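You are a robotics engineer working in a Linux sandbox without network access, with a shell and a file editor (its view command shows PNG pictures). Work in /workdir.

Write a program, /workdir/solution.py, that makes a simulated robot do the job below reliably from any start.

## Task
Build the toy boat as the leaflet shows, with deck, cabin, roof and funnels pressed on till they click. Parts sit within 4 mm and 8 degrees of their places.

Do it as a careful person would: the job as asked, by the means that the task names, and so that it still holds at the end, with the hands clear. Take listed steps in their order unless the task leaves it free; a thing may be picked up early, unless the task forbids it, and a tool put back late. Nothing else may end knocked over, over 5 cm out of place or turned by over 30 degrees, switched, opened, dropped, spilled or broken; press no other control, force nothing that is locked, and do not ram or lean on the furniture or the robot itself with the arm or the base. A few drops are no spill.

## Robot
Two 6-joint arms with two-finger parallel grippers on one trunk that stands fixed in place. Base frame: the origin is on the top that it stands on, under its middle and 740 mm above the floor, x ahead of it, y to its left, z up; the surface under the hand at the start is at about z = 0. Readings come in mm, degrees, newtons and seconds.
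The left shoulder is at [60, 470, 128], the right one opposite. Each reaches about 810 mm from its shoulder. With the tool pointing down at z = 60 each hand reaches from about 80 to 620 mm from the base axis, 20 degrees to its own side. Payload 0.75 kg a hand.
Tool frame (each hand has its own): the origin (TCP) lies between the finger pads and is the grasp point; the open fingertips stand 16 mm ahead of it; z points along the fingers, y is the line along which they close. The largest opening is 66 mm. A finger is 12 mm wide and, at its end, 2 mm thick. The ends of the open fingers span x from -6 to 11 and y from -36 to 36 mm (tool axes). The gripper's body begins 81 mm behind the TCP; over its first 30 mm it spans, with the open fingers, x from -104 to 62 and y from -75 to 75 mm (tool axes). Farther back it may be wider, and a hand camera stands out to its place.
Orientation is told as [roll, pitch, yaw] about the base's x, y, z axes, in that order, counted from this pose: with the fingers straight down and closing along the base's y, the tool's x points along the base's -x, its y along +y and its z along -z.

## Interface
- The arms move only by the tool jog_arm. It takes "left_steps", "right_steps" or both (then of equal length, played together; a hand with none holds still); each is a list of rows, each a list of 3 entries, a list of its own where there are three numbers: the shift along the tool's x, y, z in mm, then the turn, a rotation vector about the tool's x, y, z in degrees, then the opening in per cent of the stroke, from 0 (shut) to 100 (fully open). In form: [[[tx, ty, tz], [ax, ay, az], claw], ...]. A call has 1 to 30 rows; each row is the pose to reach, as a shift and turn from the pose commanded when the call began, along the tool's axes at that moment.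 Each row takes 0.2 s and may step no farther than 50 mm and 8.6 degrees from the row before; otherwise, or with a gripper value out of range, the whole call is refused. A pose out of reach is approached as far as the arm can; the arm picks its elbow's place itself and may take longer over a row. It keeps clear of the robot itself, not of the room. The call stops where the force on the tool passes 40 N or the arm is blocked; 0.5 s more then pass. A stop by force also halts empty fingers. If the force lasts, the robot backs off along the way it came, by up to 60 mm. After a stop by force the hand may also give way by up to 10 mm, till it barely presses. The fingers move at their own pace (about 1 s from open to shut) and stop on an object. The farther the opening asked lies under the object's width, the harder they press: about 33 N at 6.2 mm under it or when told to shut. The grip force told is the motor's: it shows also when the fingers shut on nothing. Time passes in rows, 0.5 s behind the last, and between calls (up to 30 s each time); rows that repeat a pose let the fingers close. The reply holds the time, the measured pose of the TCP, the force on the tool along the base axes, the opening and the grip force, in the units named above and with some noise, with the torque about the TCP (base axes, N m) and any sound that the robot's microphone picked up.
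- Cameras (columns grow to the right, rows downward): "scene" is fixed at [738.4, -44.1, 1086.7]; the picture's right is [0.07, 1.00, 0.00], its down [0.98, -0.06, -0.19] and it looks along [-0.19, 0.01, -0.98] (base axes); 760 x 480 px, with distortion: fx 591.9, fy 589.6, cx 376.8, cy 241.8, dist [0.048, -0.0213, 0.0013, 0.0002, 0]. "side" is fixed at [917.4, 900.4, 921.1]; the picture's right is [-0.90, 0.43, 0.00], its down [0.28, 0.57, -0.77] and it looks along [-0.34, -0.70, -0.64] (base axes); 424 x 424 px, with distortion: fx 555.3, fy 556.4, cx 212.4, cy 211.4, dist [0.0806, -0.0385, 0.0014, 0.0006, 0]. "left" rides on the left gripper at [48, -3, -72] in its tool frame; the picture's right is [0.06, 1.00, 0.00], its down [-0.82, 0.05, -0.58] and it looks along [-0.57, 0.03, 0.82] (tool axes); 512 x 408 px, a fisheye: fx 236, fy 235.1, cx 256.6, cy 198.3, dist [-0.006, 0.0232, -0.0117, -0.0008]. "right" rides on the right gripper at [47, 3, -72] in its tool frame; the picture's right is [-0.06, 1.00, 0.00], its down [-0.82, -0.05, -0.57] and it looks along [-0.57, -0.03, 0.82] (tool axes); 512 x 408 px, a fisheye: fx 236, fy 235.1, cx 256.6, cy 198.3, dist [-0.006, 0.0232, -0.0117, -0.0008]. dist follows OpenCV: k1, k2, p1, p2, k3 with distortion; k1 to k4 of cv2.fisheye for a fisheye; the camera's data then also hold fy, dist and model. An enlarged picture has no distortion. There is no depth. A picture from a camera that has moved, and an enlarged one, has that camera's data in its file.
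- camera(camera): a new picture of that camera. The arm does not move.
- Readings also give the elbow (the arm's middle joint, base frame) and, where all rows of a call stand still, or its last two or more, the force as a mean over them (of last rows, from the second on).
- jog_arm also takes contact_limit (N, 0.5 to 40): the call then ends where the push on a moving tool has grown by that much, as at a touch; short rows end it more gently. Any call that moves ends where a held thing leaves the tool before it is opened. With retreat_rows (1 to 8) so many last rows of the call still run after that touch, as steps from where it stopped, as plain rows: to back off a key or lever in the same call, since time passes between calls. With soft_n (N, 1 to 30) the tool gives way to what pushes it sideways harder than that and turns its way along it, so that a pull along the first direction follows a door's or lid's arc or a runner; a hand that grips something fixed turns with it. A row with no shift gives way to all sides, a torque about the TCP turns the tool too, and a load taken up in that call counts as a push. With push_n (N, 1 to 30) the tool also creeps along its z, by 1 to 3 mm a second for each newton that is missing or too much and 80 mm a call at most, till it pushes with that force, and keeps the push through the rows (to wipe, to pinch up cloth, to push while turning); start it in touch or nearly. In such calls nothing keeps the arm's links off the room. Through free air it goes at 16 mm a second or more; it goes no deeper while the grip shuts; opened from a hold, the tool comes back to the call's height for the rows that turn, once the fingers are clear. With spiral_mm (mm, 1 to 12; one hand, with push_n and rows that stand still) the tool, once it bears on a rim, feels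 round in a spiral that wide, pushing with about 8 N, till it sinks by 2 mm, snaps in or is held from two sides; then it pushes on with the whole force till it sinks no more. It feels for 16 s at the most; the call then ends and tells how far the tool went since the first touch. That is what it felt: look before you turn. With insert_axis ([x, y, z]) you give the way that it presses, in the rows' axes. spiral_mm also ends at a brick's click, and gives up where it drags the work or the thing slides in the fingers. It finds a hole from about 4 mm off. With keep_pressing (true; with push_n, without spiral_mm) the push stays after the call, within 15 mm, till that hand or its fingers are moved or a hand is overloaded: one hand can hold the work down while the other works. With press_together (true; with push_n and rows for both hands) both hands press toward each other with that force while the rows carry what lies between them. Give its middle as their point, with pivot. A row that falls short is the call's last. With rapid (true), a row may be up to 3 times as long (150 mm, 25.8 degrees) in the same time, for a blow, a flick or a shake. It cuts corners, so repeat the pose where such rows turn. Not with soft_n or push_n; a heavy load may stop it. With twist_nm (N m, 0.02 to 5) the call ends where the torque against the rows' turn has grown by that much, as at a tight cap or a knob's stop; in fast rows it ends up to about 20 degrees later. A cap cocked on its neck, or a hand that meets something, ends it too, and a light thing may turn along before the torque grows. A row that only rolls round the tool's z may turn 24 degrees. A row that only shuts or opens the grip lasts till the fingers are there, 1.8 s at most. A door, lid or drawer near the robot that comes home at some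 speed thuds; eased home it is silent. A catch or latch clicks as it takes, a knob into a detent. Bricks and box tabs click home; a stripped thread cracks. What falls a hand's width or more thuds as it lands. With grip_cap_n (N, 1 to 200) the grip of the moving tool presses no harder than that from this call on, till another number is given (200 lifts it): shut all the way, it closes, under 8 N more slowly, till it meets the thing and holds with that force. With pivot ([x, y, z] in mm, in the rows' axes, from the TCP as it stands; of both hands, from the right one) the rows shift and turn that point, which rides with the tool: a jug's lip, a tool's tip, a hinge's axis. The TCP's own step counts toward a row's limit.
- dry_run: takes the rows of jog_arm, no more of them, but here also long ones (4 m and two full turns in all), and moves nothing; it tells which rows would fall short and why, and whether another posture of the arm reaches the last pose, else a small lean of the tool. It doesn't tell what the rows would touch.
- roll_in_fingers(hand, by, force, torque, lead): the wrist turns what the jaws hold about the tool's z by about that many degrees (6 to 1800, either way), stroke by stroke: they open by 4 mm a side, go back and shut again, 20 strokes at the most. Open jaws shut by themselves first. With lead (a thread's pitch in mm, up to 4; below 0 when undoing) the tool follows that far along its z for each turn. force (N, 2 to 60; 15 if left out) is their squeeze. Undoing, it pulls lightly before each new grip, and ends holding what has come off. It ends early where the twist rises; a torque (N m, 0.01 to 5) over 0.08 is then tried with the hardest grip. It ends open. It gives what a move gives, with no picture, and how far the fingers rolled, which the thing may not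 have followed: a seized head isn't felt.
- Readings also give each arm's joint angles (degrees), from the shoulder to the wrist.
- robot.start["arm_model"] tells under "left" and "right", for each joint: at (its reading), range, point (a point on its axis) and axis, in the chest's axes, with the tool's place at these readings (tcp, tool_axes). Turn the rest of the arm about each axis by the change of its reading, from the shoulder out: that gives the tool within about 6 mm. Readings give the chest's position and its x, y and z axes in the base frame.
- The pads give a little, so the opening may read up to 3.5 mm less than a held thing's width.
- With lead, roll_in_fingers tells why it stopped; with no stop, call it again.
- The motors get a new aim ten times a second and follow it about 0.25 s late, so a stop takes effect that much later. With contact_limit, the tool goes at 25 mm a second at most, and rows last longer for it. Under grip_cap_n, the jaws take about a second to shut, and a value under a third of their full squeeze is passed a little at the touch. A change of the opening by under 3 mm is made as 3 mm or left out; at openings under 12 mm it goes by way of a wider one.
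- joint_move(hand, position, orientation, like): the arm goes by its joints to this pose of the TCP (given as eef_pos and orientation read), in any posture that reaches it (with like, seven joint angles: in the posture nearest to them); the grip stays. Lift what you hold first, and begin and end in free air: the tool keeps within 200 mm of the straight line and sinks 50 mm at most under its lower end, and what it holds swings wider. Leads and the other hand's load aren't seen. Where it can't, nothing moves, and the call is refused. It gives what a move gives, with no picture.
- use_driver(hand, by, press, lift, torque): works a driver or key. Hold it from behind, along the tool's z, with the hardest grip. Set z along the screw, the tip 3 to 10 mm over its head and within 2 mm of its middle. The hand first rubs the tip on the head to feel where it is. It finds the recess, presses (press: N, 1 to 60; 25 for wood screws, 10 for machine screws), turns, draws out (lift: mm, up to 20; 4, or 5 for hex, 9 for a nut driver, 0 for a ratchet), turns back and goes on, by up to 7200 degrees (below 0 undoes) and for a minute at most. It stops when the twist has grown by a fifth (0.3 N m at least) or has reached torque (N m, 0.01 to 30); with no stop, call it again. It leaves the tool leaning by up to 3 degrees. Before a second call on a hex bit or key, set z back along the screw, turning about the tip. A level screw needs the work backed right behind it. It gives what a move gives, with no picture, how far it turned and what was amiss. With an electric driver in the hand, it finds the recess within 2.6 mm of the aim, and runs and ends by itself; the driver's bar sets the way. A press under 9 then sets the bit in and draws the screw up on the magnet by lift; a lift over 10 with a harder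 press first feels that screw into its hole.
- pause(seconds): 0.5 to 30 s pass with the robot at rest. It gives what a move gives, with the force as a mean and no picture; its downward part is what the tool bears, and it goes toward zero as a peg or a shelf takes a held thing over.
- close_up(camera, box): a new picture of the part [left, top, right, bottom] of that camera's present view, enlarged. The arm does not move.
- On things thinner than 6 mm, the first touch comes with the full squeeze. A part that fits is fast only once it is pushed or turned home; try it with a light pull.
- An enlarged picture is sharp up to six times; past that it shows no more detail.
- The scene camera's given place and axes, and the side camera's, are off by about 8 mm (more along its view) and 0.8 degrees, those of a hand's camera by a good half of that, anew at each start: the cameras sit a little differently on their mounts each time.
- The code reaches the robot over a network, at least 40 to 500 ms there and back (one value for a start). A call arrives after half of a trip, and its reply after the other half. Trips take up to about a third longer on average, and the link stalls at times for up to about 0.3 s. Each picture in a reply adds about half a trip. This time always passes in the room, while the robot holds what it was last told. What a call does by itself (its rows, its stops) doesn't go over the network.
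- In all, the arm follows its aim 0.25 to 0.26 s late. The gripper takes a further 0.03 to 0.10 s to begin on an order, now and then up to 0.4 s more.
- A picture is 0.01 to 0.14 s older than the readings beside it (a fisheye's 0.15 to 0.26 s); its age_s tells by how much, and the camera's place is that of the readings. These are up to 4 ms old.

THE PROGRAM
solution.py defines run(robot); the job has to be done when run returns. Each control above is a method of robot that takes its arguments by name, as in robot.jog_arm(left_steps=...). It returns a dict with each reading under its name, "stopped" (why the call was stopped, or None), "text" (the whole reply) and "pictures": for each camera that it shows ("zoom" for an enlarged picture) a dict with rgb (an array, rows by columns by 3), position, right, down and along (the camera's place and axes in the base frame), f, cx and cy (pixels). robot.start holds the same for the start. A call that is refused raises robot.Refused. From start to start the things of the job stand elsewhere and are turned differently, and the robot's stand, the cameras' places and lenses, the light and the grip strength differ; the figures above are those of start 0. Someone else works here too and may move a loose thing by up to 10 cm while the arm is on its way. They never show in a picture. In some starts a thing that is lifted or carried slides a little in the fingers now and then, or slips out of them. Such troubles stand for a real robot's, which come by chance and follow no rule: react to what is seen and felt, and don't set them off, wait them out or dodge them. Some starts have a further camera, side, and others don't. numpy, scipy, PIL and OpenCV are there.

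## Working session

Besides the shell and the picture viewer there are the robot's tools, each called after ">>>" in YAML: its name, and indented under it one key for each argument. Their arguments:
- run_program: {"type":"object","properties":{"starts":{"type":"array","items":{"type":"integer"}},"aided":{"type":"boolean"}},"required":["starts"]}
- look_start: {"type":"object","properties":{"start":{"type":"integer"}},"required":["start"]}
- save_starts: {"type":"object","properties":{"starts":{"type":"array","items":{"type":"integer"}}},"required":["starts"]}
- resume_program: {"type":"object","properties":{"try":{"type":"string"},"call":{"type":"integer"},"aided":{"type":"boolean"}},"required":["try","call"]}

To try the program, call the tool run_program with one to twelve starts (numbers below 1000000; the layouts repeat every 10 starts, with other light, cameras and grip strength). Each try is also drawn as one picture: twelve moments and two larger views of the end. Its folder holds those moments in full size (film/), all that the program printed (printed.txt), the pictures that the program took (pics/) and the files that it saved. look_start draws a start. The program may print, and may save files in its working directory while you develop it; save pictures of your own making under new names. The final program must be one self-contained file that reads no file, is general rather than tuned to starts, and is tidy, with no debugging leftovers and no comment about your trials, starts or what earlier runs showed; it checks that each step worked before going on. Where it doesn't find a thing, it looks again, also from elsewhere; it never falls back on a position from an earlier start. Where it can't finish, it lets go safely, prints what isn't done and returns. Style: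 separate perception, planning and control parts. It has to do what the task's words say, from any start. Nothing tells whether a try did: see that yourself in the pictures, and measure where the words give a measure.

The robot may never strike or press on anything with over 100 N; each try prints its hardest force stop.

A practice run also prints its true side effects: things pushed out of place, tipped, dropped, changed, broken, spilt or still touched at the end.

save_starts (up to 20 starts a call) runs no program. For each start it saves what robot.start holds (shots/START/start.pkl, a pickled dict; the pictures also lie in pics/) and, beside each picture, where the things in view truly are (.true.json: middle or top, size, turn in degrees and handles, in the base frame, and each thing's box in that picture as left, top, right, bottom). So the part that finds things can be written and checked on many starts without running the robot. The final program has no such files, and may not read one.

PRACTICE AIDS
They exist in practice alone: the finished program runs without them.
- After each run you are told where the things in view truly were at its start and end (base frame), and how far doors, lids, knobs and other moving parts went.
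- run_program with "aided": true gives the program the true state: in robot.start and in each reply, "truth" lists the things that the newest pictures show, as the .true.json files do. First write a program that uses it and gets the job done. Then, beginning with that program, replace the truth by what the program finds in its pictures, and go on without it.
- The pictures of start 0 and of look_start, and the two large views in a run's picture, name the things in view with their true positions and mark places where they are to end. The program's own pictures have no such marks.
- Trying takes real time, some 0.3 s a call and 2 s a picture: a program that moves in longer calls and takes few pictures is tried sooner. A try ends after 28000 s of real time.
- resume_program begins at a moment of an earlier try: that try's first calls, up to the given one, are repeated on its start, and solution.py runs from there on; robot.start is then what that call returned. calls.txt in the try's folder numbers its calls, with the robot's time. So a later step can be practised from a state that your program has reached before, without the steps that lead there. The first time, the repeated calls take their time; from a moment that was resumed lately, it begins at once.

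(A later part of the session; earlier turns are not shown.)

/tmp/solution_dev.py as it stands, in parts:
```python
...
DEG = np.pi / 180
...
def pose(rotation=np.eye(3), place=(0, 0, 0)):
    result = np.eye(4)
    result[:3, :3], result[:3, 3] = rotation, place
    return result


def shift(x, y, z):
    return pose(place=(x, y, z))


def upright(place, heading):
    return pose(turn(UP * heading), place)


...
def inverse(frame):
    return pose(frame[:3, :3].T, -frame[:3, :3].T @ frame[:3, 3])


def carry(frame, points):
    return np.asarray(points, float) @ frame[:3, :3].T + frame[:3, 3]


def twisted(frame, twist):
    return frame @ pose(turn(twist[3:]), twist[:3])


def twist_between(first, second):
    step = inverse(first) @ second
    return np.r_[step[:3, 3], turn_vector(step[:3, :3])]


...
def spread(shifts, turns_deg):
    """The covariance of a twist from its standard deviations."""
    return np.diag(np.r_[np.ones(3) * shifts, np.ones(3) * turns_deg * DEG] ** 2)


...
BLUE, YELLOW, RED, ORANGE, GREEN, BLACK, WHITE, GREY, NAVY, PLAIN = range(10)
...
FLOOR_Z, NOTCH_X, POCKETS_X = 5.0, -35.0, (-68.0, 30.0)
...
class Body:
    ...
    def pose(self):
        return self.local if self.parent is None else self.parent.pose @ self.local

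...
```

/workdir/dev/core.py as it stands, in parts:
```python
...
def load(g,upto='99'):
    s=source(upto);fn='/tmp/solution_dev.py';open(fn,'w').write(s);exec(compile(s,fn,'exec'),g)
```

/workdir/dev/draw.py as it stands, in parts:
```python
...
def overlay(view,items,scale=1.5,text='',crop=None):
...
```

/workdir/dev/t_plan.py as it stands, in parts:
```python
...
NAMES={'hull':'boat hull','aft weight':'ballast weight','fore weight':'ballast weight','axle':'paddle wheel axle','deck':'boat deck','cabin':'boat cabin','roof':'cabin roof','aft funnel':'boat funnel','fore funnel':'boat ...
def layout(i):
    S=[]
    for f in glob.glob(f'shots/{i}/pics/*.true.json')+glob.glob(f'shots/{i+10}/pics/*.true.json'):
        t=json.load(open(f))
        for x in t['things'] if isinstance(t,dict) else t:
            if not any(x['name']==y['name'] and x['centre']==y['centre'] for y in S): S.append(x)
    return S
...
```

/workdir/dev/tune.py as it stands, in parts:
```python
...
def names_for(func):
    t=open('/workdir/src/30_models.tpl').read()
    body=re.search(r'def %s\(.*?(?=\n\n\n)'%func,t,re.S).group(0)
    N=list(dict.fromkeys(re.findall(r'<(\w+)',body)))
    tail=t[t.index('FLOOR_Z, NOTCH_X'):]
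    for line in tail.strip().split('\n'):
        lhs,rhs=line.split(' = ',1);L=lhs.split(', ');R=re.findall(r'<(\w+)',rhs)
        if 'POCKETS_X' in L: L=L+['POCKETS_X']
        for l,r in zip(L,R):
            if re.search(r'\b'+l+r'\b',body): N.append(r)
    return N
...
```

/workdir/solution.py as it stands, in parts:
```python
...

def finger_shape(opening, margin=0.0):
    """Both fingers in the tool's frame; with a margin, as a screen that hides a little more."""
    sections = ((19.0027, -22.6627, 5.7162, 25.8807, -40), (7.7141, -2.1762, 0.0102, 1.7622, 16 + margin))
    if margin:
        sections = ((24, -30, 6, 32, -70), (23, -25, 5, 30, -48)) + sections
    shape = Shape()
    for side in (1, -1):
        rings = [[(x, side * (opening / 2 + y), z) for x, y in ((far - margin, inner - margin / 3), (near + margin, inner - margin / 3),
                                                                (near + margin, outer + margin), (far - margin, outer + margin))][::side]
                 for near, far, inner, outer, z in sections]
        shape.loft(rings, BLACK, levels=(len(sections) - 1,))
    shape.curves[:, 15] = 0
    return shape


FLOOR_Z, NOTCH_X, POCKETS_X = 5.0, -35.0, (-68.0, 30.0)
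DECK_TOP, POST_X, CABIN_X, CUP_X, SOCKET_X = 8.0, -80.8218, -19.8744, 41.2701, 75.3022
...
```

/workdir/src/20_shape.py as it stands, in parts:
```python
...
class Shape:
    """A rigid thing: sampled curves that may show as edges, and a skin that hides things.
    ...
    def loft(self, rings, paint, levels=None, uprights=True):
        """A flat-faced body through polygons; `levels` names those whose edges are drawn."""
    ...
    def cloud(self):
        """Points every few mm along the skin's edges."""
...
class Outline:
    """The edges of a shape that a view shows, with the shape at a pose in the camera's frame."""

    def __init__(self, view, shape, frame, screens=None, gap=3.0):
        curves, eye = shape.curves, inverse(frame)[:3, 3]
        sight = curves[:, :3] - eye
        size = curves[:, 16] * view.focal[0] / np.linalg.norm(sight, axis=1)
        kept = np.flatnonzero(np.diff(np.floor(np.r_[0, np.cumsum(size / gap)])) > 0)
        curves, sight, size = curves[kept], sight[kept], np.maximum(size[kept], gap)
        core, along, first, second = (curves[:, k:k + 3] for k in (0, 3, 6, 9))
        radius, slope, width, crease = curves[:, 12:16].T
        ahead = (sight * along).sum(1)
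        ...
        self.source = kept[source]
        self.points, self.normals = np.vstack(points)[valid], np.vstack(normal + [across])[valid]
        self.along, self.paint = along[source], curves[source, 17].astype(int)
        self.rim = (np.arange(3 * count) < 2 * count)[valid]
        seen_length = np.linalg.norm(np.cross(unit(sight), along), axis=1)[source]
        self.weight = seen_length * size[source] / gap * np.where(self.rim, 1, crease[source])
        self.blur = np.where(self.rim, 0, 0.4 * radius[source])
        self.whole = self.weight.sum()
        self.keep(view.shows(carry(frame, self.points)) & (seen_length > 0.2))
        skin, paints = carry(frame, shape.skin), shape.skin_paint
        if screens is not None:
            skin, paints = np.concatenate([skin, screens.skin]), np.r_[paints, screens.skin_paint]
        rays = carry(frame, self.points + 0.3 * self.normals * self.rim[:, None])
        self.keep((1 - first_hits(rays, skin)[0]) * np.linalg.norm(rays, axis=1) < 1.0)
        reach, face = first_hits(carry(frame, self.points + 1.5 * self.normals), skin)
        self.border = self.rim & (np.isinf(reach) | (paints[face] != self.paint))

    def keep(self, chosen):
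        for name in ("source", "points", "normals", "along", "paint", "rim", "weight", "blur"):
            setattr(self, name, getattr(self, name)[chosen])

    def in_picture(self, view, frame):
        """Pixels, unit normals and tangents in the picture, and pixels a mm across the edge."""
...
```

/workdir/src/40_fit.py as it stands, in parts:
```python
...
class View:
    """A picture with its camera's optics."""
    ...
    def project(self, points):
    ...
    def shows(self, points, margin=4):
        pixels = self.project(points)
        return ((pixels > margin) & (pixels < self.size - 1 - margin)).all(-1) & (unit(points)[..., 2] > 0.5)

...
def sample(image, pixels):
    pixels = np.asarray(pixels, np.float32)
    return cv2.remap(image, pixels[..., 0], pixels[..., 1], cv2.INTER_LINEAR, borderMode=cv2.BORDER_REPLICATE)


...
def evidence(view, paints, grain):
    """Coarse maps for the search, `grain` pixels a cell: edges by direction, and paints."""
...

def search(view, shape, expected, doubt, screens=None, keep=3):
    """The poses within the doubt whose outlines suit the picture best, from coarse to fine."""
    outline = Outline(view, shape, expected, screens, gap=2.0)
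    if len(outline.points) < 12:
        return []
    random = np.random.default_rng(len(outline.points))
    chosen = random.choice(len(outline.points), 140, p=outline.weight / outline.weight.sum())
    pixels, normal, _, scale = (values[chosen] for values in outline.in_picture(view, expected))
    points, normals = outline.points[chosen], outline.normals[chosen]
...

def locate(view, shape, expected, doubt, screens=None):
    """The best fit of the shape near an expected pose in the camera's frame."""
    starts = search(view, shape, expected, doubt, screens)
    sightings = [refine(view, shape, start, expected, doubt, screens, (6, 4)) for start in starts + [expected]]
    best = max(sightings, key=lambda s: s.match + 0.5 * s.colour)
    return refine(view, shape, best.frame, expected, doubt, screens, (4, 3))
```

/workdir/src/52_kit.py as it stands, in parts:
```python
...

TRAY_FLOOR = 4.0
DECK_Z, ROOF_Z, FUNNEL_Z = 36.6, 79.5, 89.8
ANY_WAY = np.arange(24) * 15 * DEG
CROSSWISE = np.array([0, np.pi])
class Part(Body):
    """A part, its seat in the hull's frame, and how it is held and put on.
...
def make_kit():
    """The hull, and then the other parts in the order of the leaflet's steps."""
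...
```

View /workdir/v/s1.jpg

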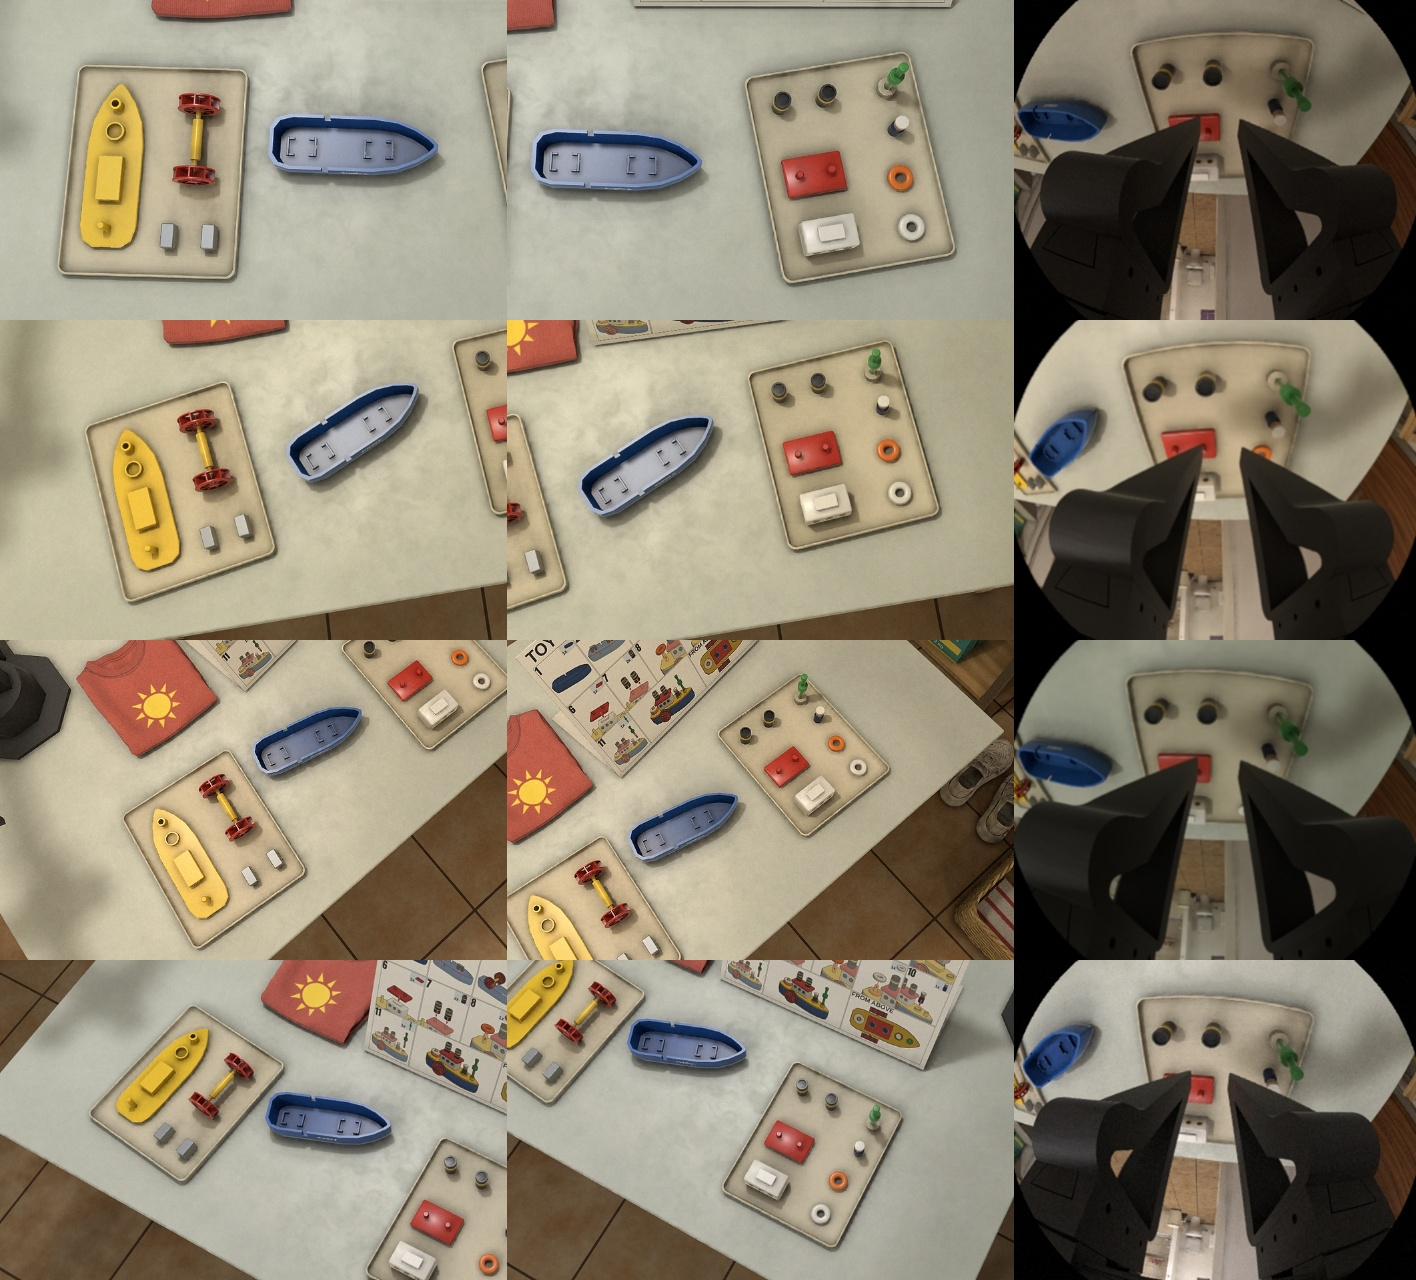

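```bash
cd /workdir; cat dev/fit1.py | head -30; cat dev/draw.py; python - <<'E'
s=open('src/40_fit.py').read()
a=s.index("def search(view");b=s.index("def locate(view")
new='''class Template:
    """A few points of an outline, to judge quickly how well each of many poses suits a picture."""

    def __init__(self, view, outline, frame, count):
        self.view, self.random = view, np.random.default_rng(len(outline.points))
        marks = np.cumsum(outline.weight) / outline.weight.sum()
        chosen = np.searchsorted(marks, (np.arange(count) + 0.5) / count)
        self.pixels, self.across, _, self.scale = (values[chosen] for values in outline.in_picture(view, frame))
        self.points, self.normals = outline.points[chosen], outline.normals[chosen]
        self.paint = np.where(outline.border, outline.paint, PLAIN)[chosen]
        self.bins = np.round(np.arctan2(self.across[:, 1], self.across[:, 0]) * 8 / np.pi).astype(int) % 8

    def scores(self, placed, grain):
        """One score for each copy of the points, placed in the camera's frame."""
        edges, tints = evidence(self.view, set(self.paint) - {PLAIN}, grain)
        cells = (self.view.project(placed) + 0.5) / grain
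        limit = np.array(edges.shape[:0:-1]) - 1
        whole = np.clip(cells, 0, limit).astype(int)
        total = edges[self.bins, whole[..., 1], whole[..., 0]].sum(1)
        for tint, image in tints.items():
            rows = self.paint == tint
            inner, outer = (np.clip(cells[:, rows] + k * self.across[rows], 0, limit).astype(int) for k in (-1.5, 1.5))
            total += 1.5 * (image[inner[..., 1], inner[..., 0]] - image[outer[..., 1], outer[..., 0]]).sum(1)
        return total / len(self.points)


def search(view, shape, expected, doubt, screens=None, keep=3):
    """The poses within the doubt whose outlines suit the picture best, from coarse to fine."""
    outline = Outline(view, shape, expected, screens, gap=2.0)
    if len(outline.points) < 12:
        return []
    template = Template(view, outline, expected, 140)
    points, normals, random = template.points, template.normals, template.random
    root = np.linalg.cholesky(doubt)
    slopes = np.c_[normals, np.cross(points, normals)] * template.scale[:, None] @ root
    sways, modes = np.linalg.eigh(slopes.T @ slopes / len(points))
    sways, root = np.sqrt(np.maximum(sways, 1e-9)), root @ modes
    extent = np.sqrt(np.linalg.eigvalsh(np.cov(template.pixels.T))[0])

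    def scores(draws, grain):
        twists = draws @ root.T
        moved = points @ Rotation.from_rotvec(twists[:, 3:]).as_matrix().transpose(0, 2, 1) + twists[:, None, :3]
        return template.scores(carry(expected, moved), grain) - 0.004 * (draws ** 2).sum(1)

    grain = int(2 ** np.clip(np.round(np.log2(min(sways[-1] / 2, extent / 3))), 1, 4))
    draws = 1.3 * random.standard_normal((2500, 6))
    while True:
        for _ in range(2):
            order = np.argsort(-scores(draws, grain))[:400]
            leaders = []
            while len(order) and len(leaders) < 12:
                leaders.append(draws[order[0]])
                order = order[np.linalg.norm((draws[order] - leaders[-1]) * sways, axis=1) > 1.2 * grain]
            stride = np.minimum(0.7 * grain / sways, 0.6)
            draws = np.vstack([leaders, np.repeat(leaders, 60, axis=0) + stride * random.standard_normal((60 * len(leaders), 6))])
        if grain <= 2:
            return [twisted(expected, root @ leader) for leader in leaders[:keep]]
        grain //= 2


def scan(view, eye, shape, rests, area):
    """The likeliest poses in the base frame of a shape that lies in an area in one of its `rests`.

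    The rests are poses at the origin, up to 15 degrees apart; `eye` is the camera's pose.
    """
    radius = max(np.linalg.norm(carry(rest, shape.cloud())[:, :2], axis=1).max() for rest in rests)
    pitch, to_camera = np.clip(radius / 7, 2.2, 8), inverse(eye)
    count = int(10 * DEG * radius / pitch) + 1
    sways = (np.arange(count) - (count - 1) / 2) * 15 * DEG / count
    spots = np.mgrid[area[0]:area[1]:pitch, area[2]:area[3]:pitch, 0:1].reshape(3, -1).T
    spots = spots[view.shows(carry(to_camera, spots), 10)]
    cells = np.unique(np.floor((spots - spots.min(0, initial=1e4)) / (0.33 * eye[2, 3])), axis=0, return_inverse=True)[1]
    found = []
    for cell in np.unique(cells):
        places = spots[cells.ravel() == cell]
        middle, offsets = shift(*places.mean(0)), (places @ eye[:3, :3]).astype(np.float32)
        grain = max(2, round(pitch * view.focal[0] / np.linalg.norm(middle[:3, 3] - eye[:3, 3])))
        for rest in rests:
            frame = to_camera @ middle @ rest
            outline = Outline(view, shape, frame, gap=2.0, clipped=False)
            template = Template(view, outline, frame, 64)
            for swayed in (upright((0, 0, 0), sway) @ rest for sway in sways):
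                points = carry(to_camera @ swayed, template.points).astype(np.float32)
                scores = template.scores(points + offsets[:, None], grain)
                for _ in range(3):
                    best = scores.argmax()
                    found.append((scores[best], shift(*places[best]) @ swayed))
                    scores[np.linalg.norm(places - places[best], axis=1) < radius] = -np.inf
    leaders = []
    for score, frame in sorted(found, key=lambda entry: -entry[0]):
        steps = [twist_between(other, frame) for _, other in leaders]
        if all(np.linalg.norm(s[:3]) > 0.6 * radius or np.linalg.norm(s[3:]) > 35 * DEG for s in steps):
            leaders.append((score, frame))
        if len(leaders) == 8 or score < 0.5 * leaders[0][0]:
            break
    return leaders, pitch


'''
open('src/40_fit.py','w').write(s[:a]+new+s[b:])
s=open('src/20_shape.py').read()
s=s.replace("screens=None, gap=3.0):","screens=None, gap=3.0, clipped=True):").replace("self.keep(view.shows(carry(frame, self.points)) & (seen_length > 0.2))","self.keep((view.shows(carry(frame, self.points)) | (not clipped)) & (seen_length > 0.2))")
open('src/20_shape.py','w').write(s)
s=open('src/30_models.tpl').read()
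s=s.replace('''def finger_shape(''','''def tray_shape():
    def ring(inset, z):
        x, y, cut = 110 - inset, 135 - inset, 6
        corner = np.array([(x, y - cut), (x - cut, y)])
        return np.c_[np.vstack([corner, corner[::-1] * (-1, 1), -corner, corner[::-1] * (1, -1)]), np.full(8, z)]

    return Shape(3.0).loft([ring(<y_0=3>, 0), ring(0, TRAY_RIM), ring(<y_2=3>, TRAY_RIM), ring(<y_3=5>, TRAY_FLOOR)], PLAIN,
                           levels=(1, 2, 3), uprights=False)


def finger_shape(''')
s=s.replace("FLOOR_Z, NOTCH_X, POCKETS_X =","TRAY_FLOOR, TRAY_RIM = 4.0, 13.0\nFLOOR_Z, NOTCH_X, POCKETS_X =")
open('src/30_models.tpl','w').write(s)
s=open('src/52_kit.py').read()
s=s.replace("TRAY_FLOOR = 4.0\n","")
open('src/52_kit.py','w').write(s)
E
cat > dev/t_scan.py <<'E'
from t_plan import *
from draw import overlay
np.set_printoptions(suppress=True,precision=2,linewidth=200)
kit=make_kit();tray=Part('tray',tray_shape(),None,(0,0),np.pi,[(0,0,0)],0,CROSSWISE,0)
def cast_of(view,eye):
    spots=np.mgrid[540:690:6,-190:60:6,0:1].reshape(3,-1).T;c=carry(inverse(eye),spots);c=c[view.shows(c)]
    r,g,b=np.log(sample(view.rgb,view.project(c)[None])[0]+4).T;k=g>np.percentile(g,80)-0.25
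    return np.median((r-g)[k]),np.median((b-g)[k])
for i in map(int,sys.argv[2].split(',')):
    d=pickle.load(open(f'runs/017_start{i}/survey.pkl','rb'));T=layout(i%10)+[t for k in d for t in d[k][2]]
    cast=cast_of(View(d['scene'][0]),d['scene'][1]);print('start',i,np.array(cast))
    for tag,area in (('sceneR',(330,690,-480,0)),('sceneL',(330,690,-150,340))):
        view=View(d[tag][0],cast);eye=d[tag][1];marks=[]
        for p in kit+[tray]:
            if p.name.startswith('fore') or (sys.argv[1]!='all' and sys.argv[1] not in p.name): continue
            t0=time.time();z=0 if p.name in('tray','hull') else 3
            rests=[upright((0,0,z-p.shape.cloud()[:,2].min()),h) for h in (np.arange(0,p.period-.01,15*DEG) if p.period and p.name!='captain' else [0])]
            L,pitch=scan(view,eye,p.shape,rests,area);t1=time.time();out=[]
            for sc,f in L[:4]:
                s=locate(view,p.shape,inverse(eye)@f,spread((pitch,pitch,3),(1,1,6)));w=eye@s.frame
                dist=min(np.linalg.norm(np.array(t['centre'][:2])-w[:2,3]) for t in T if NAMES.get(p.name,'tray') in t['name'])
                out.append('%s%.2f m%.2f c%.2f'%('*' if dist<35 else ' ',sc,s.match,s.colour))
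                if dist<35: marks.append(s)
            print(tag[-1],'%-11s'%p.name,' |'.join(out),'%.1f+%.1fs'%(t1-t0,time.time()-t1))
        cv2.imwrite(f'v/scan_{i}_{tag}.jpg',overlay(view,marks,1.5,tag))
E
python dev/t_scan.py all 0,2
```

```text
import sys;sys.path.insert(0,'/workdir/dev')
import core,pickle,time,json;core.load(globals(),'49')
from draw import overlay
from mont import mont
np.set_printoptions(suppress=True,linewidth=220,precision=2)
def shapes():
    return {'boat hull':hull_shape(),'boat deck':deck_shape(),'paddle wheel axle':axle_shape(),'ballast weight':ballast_shape(),'boat cabin':cabin_shape(),'cabin roof':roof_shape(),'boat funnel':funnel_shape(),'white lifebuoy':buoy_shape(WHITE),'orange lifebuoy':buoy_shape(ORANGE),'toy captain':captain_shape(),'boat mast':mast_shape()}
def truth_pose(t):
    c=np.array(t['centre'],float);c[2]=t['foot_top_z'][0] if 'axle' not in t['name'] else c[2]
    return upright(c,t['yaw']*DEG)
def things(start):
    T=start['truth'];return T['things'] if isinstance(T,dict) else T
def rpy(o): return Rotation.from_euler('xyz',o,degrees=True).as_matrix()@FINGERS_DOWN
def handeye0(start,side): return inverse(pose(rpy(start[side+'_orientation']),start[side+'_eef_pos']))@View(start['pictures'][side]).told
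def calib_fingers(view,X0,width):
    E=inverse(X0);G=twist_map(X0);doubt=G@spread([4,4,4],.5)@G.T
    return locate(view,finger_shape(width),E,doubt)
if __name__=='__main__':
    ims=[]
    for i in range(20):
        s=pickle.load(open(f'shots/{i}/start.pkl','rb'))
        for side in ('left','right'):
            v=View(s['pictures'][side]);X0=handeye0(s,side);t=time.time();r=calib_fingers(v,X0,s[side+'_grip_width'])
            X=inverse(r.frame);print(i,side,X[:3,3]-X0[:3,3],twist_between(X0,X)[3:]/DEG,'%.2f %.2f t%.2f'%(r.match,r.colour,time.time()-t))
            if i<3: ims.append(overlay(v,[r],1.5)[100:550,100:650])
    mont(ims,'v/a.png',3)
import cv2,numpy as np
def overlay(view,items,scale=1.5,text='',crop=None):
    im=(255*(view.rgb[...,::-1]/255.)**0.75).astype(np.uint8);im=cv2.resize(im,None,fx=scale,fy=scale,interpolation=cv2.INTER_CUBIC)
    allp=[]
    for it in items:
        if hasattr(it,'detail'):
            o,sl,w,res=it.detail;px=o.in_picture(view,it.frame)[0];good=w>0.25*np.percentile(w,80)
        elif isinstance(it,tuple):
            o,fr=it;px=o.in_picture(view,fr)[0];good=None
        else: continue
        allp.append(px)
        for k,p in enumerate(px):
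            c=(255,255,0) if good is None else (0,255,0) if good[k] else (255,0,255)
            q=((p+.5)*scale-.5)*16;cv2.circle(im,(int(q[0]),int(q[1])),12,c,-1,cv2.LINE_AA,4)
    if crop and allp:
        p=np.vstack(allp)*scale;c=(p.min(0)+p.max(0))/2;h=crop//2
        im=cv2.getRectSubPix(im,(crop,crop),(float(int(c[0]))+.5,float(int(c[1]))+.5))
    cv2.putText(im,text,(5,18),0,.5,(0,255,255),1,cv2.LINE_AA);return im
start 0 [-0.   -0.09]
R hull        *1.00 m0.87 c0.41 | 0.86 m0.64 c0.26 | 0.70 m0.38 c0.00 | 0.62 m0.37 c0.00 1.3+0.7s
R aft weight  *1.43 m0.85 c0.99 |*1.39 m0.81 c1.00 |*1.28 m0.82 c0.98 |*1.26 m0.82 c0.98 5.5+0.3s
R axle        *1.03 m0.83 c0.90 |*0.99 m0.84 c0.91 | 0.63 m0.42 c0.28 | 0.62 m0.34 c0.05 0.6+0.7s
R deck        *1.51 m0.91 c1.00 | 1.21 m0.59 c0.63 1.5+0.3s
R cabin        1.00 m0.49 c0.54 | 0.82 m0.47 c0.33 | 0.76 m0.53 c0.23 | 0.74 m0.49 c0.29 1.0+0.4s
R roof         0.79 m0.44 c0.31 | 0.75 m0.42 c0.33 | 0.73 m0.38 c0.33 | 0.73 m0.32 c0.21 0.8+0.4s
R aft funnel   0.67 m0.70 c0.00 | 0.56 m0.62 c0.00 | 0.55 m0.66 c-0.00 | 0.39 m0.53 c-0.00 0.3+0.3s
R orange buoy  0.61 m0.50 c0.08 | 0.51 m0.45 c0.00 | 0.50 m0.38 c0.05 | 0.31 m0.34 c0.00 0.8+0.3s
R white buoy   0.85 m0.46 c0.35 | 0.78 m0.47 c0.28 | 0.69 m0.40 c0.24 | 0.54 m0.37 c0.17 0.7+0.3s
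R captain      0.74 m0.55 c0.34 | 0.70 m0.55 c0.28 | 0.58 m0.68 c0.00 | 0.43 m0.55 c0.09 0.3+0.3s
R mast         0.46 m0.55 c0.00 | 0.45 m0.54 c0.00 | 0.45 m0.44 c0.00 | 0.34 m0.42 c0.00 0.4+0.3s
R tray        *0.85 m0.86 c0.00 |*0.48 m0.54 c0.00 | 0.43 m0.37 c0.00 0.5+0.4s
L hull        *1.03 m0.86 c0.41 | 0.84 m0.63 c0.27 | 0.56 m0.36 c0.00 | 0.52 m0.32 c0.00 1.3+0.6s
L aft weight   0.83 m0.67 c0.50 | 0.72 m0.69 c0.25 | 0.72 m0.51 c0.44 | 0.71 m0.36 c0.38 5.8+0.3s
L axle         0.72 m0.29 c0.10 | 0.71 m0.36 c0.04 | 0.58 m0.22 c0.14 | 0.57 m0.32 c0.00 0.6+0.6s
L deck         0.75 m0.55 c0.00 | 0.66 m0.40 c0.00 | 0.49 m0.29 c0.00 | 0.49 m0.30 c0.00 1.3+0.5s
L cabin       *1.38 m0.91 c0.64 | 0.99 m0.51 c0.52 | 0.81 m0.44 c0.38 |*0.76 m0.38 c0.35 0.9+0.3s
L roof        *1.66 m0.92 c1.00 |*0.86 m0.42 c0.39 |*0.84 m0.92 c1.00 |*0.81 m0.42 c0.39 0.8+0.3s
L aft funnel  *0.97 m0.77 c0.86 |*0.94 m0.78 c0.85 | 0.66 m0.67 c0.00 | 0.62 m0.46 c0.18 0.3+0.2s
L orange buoy *2.10 m0.95 c0.99 | 0.72 m0.64 c0.00 0.6+0.1s
L white buoy  *2.03 m0.92 c0.98 | 0.78 m0.90 c-0.01 0.6+0.1s
L captain     *1.15 m0.88 c0.64 | 0.65 m0.65 c-0.01 | 0.63 m0.49 c0.01 | 0.63 m0.60 c0.23 0.3+0.3s
L mast        *1.28 m0.77 c0.73 |*0.63 m0.80 c0.72 0.4+0.2s
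L tray        *0.78 m0.84 c0.00 | 0.49 m0.30 c0.00 | 0.46 m0.31 c0.00 | 0.46 m0.44 c0.00 0.5+0.5s
start 2 [ 0.05 -0.15]
R hull        *1.13 m0.88 c0.70 | 0.92 m0.70 c0.46 | 0.68 m0.44 c0.00 | 0.62 m0.52 c0.28 1.3+0.5s
R aft weight  *1.50 m0.80 c0.99 |*1.49 m0.79 c0.99 |*1.45 m0.83 c0.98 |*1.43 m0.83 c0.99 5.2+0.2s
R axle        *1.13 m0.88 c0.93 |*1.07 m0.88 c0.94 | 0.65 m0.45 c0.31 | 0.62 m0.34 c0.03 0.7+0.5s
R deck        *1.24 m0.89 c0.79 |*1.04 m0.61 c0.50 | 0.73 m0.57 c0.00 | 0.67 m0.44 c0.00 1.4+0.4s
R cabin        0.80 m0.67 c0.18 | 0.75 m0.58 c0.06 | 0.71 m0.56 c0.29 | 0.66 m0.44 c0.34 0.9+0.3s
R roof         0.79 m0.45 c0.20 | 0.77 m0.43 c0.24 | 0.77 m0.49 c0.33 | 0.75 m0.39 c0.28 0.7+0.3s
R aft funnel   0.67 m0.73 c-0.01 | 0.60 m0.71 c-0.03 | 0.59 m0.59 c0.00 | 0.44 m0.59 c0.06 0.3+0.2s
R orange buoy  0.72 m0.52 c0.16 | 0.65 m0.46 c0.12 | 0.57 m0.46 c0.04 | 0.36 m0.30 c0.00 0.7+0.3s
R white buoy   0.89 m0.54 c0.36 | 0.79 m0.49 c0.23 | 0.72 m0.44 c0.25 | 0.66 m0.45 c0.19 0.7+0.4s
R captain      0.88 m0.64 c0.36 | 0.83 m0.64 c0.35 | 0.63 m0.74 c-0.00 | 0.59 m0.48 c0.27 0.3+0.3s
R mast         0.51 m0.52 c0.00 | 0.51 m0.61 c0.00 | 0.50 m0.53 c0.00 | 0.37 m0.45 c0.00 0.3+0.3s
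R tray        *0.75 m0.86 c0.00 | 0.49 m0.52 c0.00 | 0.49 m0.28 c0.00 | 0.48 m0.28 c0.00 0.6+0.4s
L hull        *1.10 m0.87 c0.69 | 0.90 m0.69 c0.46 | 0.56 m0.35 c0.00 | 0.56 m0.44 c0.00 1.4+0.5s
L aft weight   0.81 m0.85 c0.39 | 0.81 m0.62 c0.30 | 0.78 m0.66 c0.42 | 0.78 m0.67 c0.40 5.5+0.3s
L axle         0.73 m0.39 c0.06 | 0.72 m0.37 c0.22 | 0.64 m0.33 c0.15 | 0.61 m0.40 c0.14 0.7+0.6s
L deck         0.73 m0.56 c0.00 | 0.64 m0.46 c0.00 | 0.54 m0.39 c0.01 | 0.53 m0.35 c0.01 1.5+0.4s
L cabin       *1.29 m0.83 c0.55 | 0.78 m0.65 c0.17 |*0.72 m0.83 c0.55 | 0.72 m0.64 c0.00 1.0+0.3s
L roof        *1.68 m0.92 c0.99 |*0.94 m0.91 c0.99 |*0.92 m0.49 c0.40 |*0.90 m0.92 c0.99 0.8+0.4s
L aft funnel  *1.07 m0.80 c0.86 |*1.05 m0.79 c0.84 | 0.70 m0.59 c0.04 | 0.65 m0.75 c0.00 0.3+0.2s
L orange buoy *2.12 m0.94 c0.98 | 0.78 m0.60 c0.00 0.6+0.1s
L white buoy  *2.11 m0.91 c0.99 | 0.85 m0.90 c-0.00 0.6+0.1s
L captain     *1.08 m0.89 c0.52 | 0.69 m0.75 c-0.04 | 0.67 m0.75 c-0.06 | 0.65 m0.53 c0.00 0.3+0.2s
L mast        *1.34 m0.82 c0.75 |*0.82 m0.82 c0.78 |*0.69 m0.79 c0.73 | 0.46 m0.35 c0.00 0.4+0.3s
L tray        *0.75 m0.85 c0.00 | 0.51 m0.47 c0.00 | 0.50 m0.41 c0.00 | 0.48 m0.60 c0.00 0.6+0.3s
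```

```bash
cd /workdir; python - <<'E'
import sys;sys.path.insert(0,'dev')
from t_plan import *
ims=[]
for i in (0,1,2,5,8,16):
    d=pickle.load(open(f'runs/017_start{i}/survey.pkl','rb'));t=next(t for t in layout(i%10) if 'captain' in t['name'])
    row=[]
    for tag in ('tile20','sideL'):
        if tag not in d: row.append(np.zeros((200,200,3),np.uint8));continue
        v=View(d[tag][0]);b=[x for x in d[tag][2] if 'captain' in x['name']]
        p=v.project(carry(inverse(d[tag][1]),t['centre']))
        row.append(cv2.resize(cv2.getRectSubPix(d[tag][0]['rgb'][...,::-1].copy(),(100,100),tuple(p)),(200,200),interpolation=cv2.INTER_CUBIC))
    ims.append(np.vstack(row))
a=np.hstack(ims)
b=np.hstack([cv2.resize(cv2.imread('runs/016_start3/fit_%04d.jpg'%k),(400,400)) for k in (318,335,346)])
cv2.imwrite('v/cap.jpg',np.vstack([a,b]))
E
ls v | grep -i leaf; ls pics data | head -20
```

```text
data:
armerr.pkl

pics:
```

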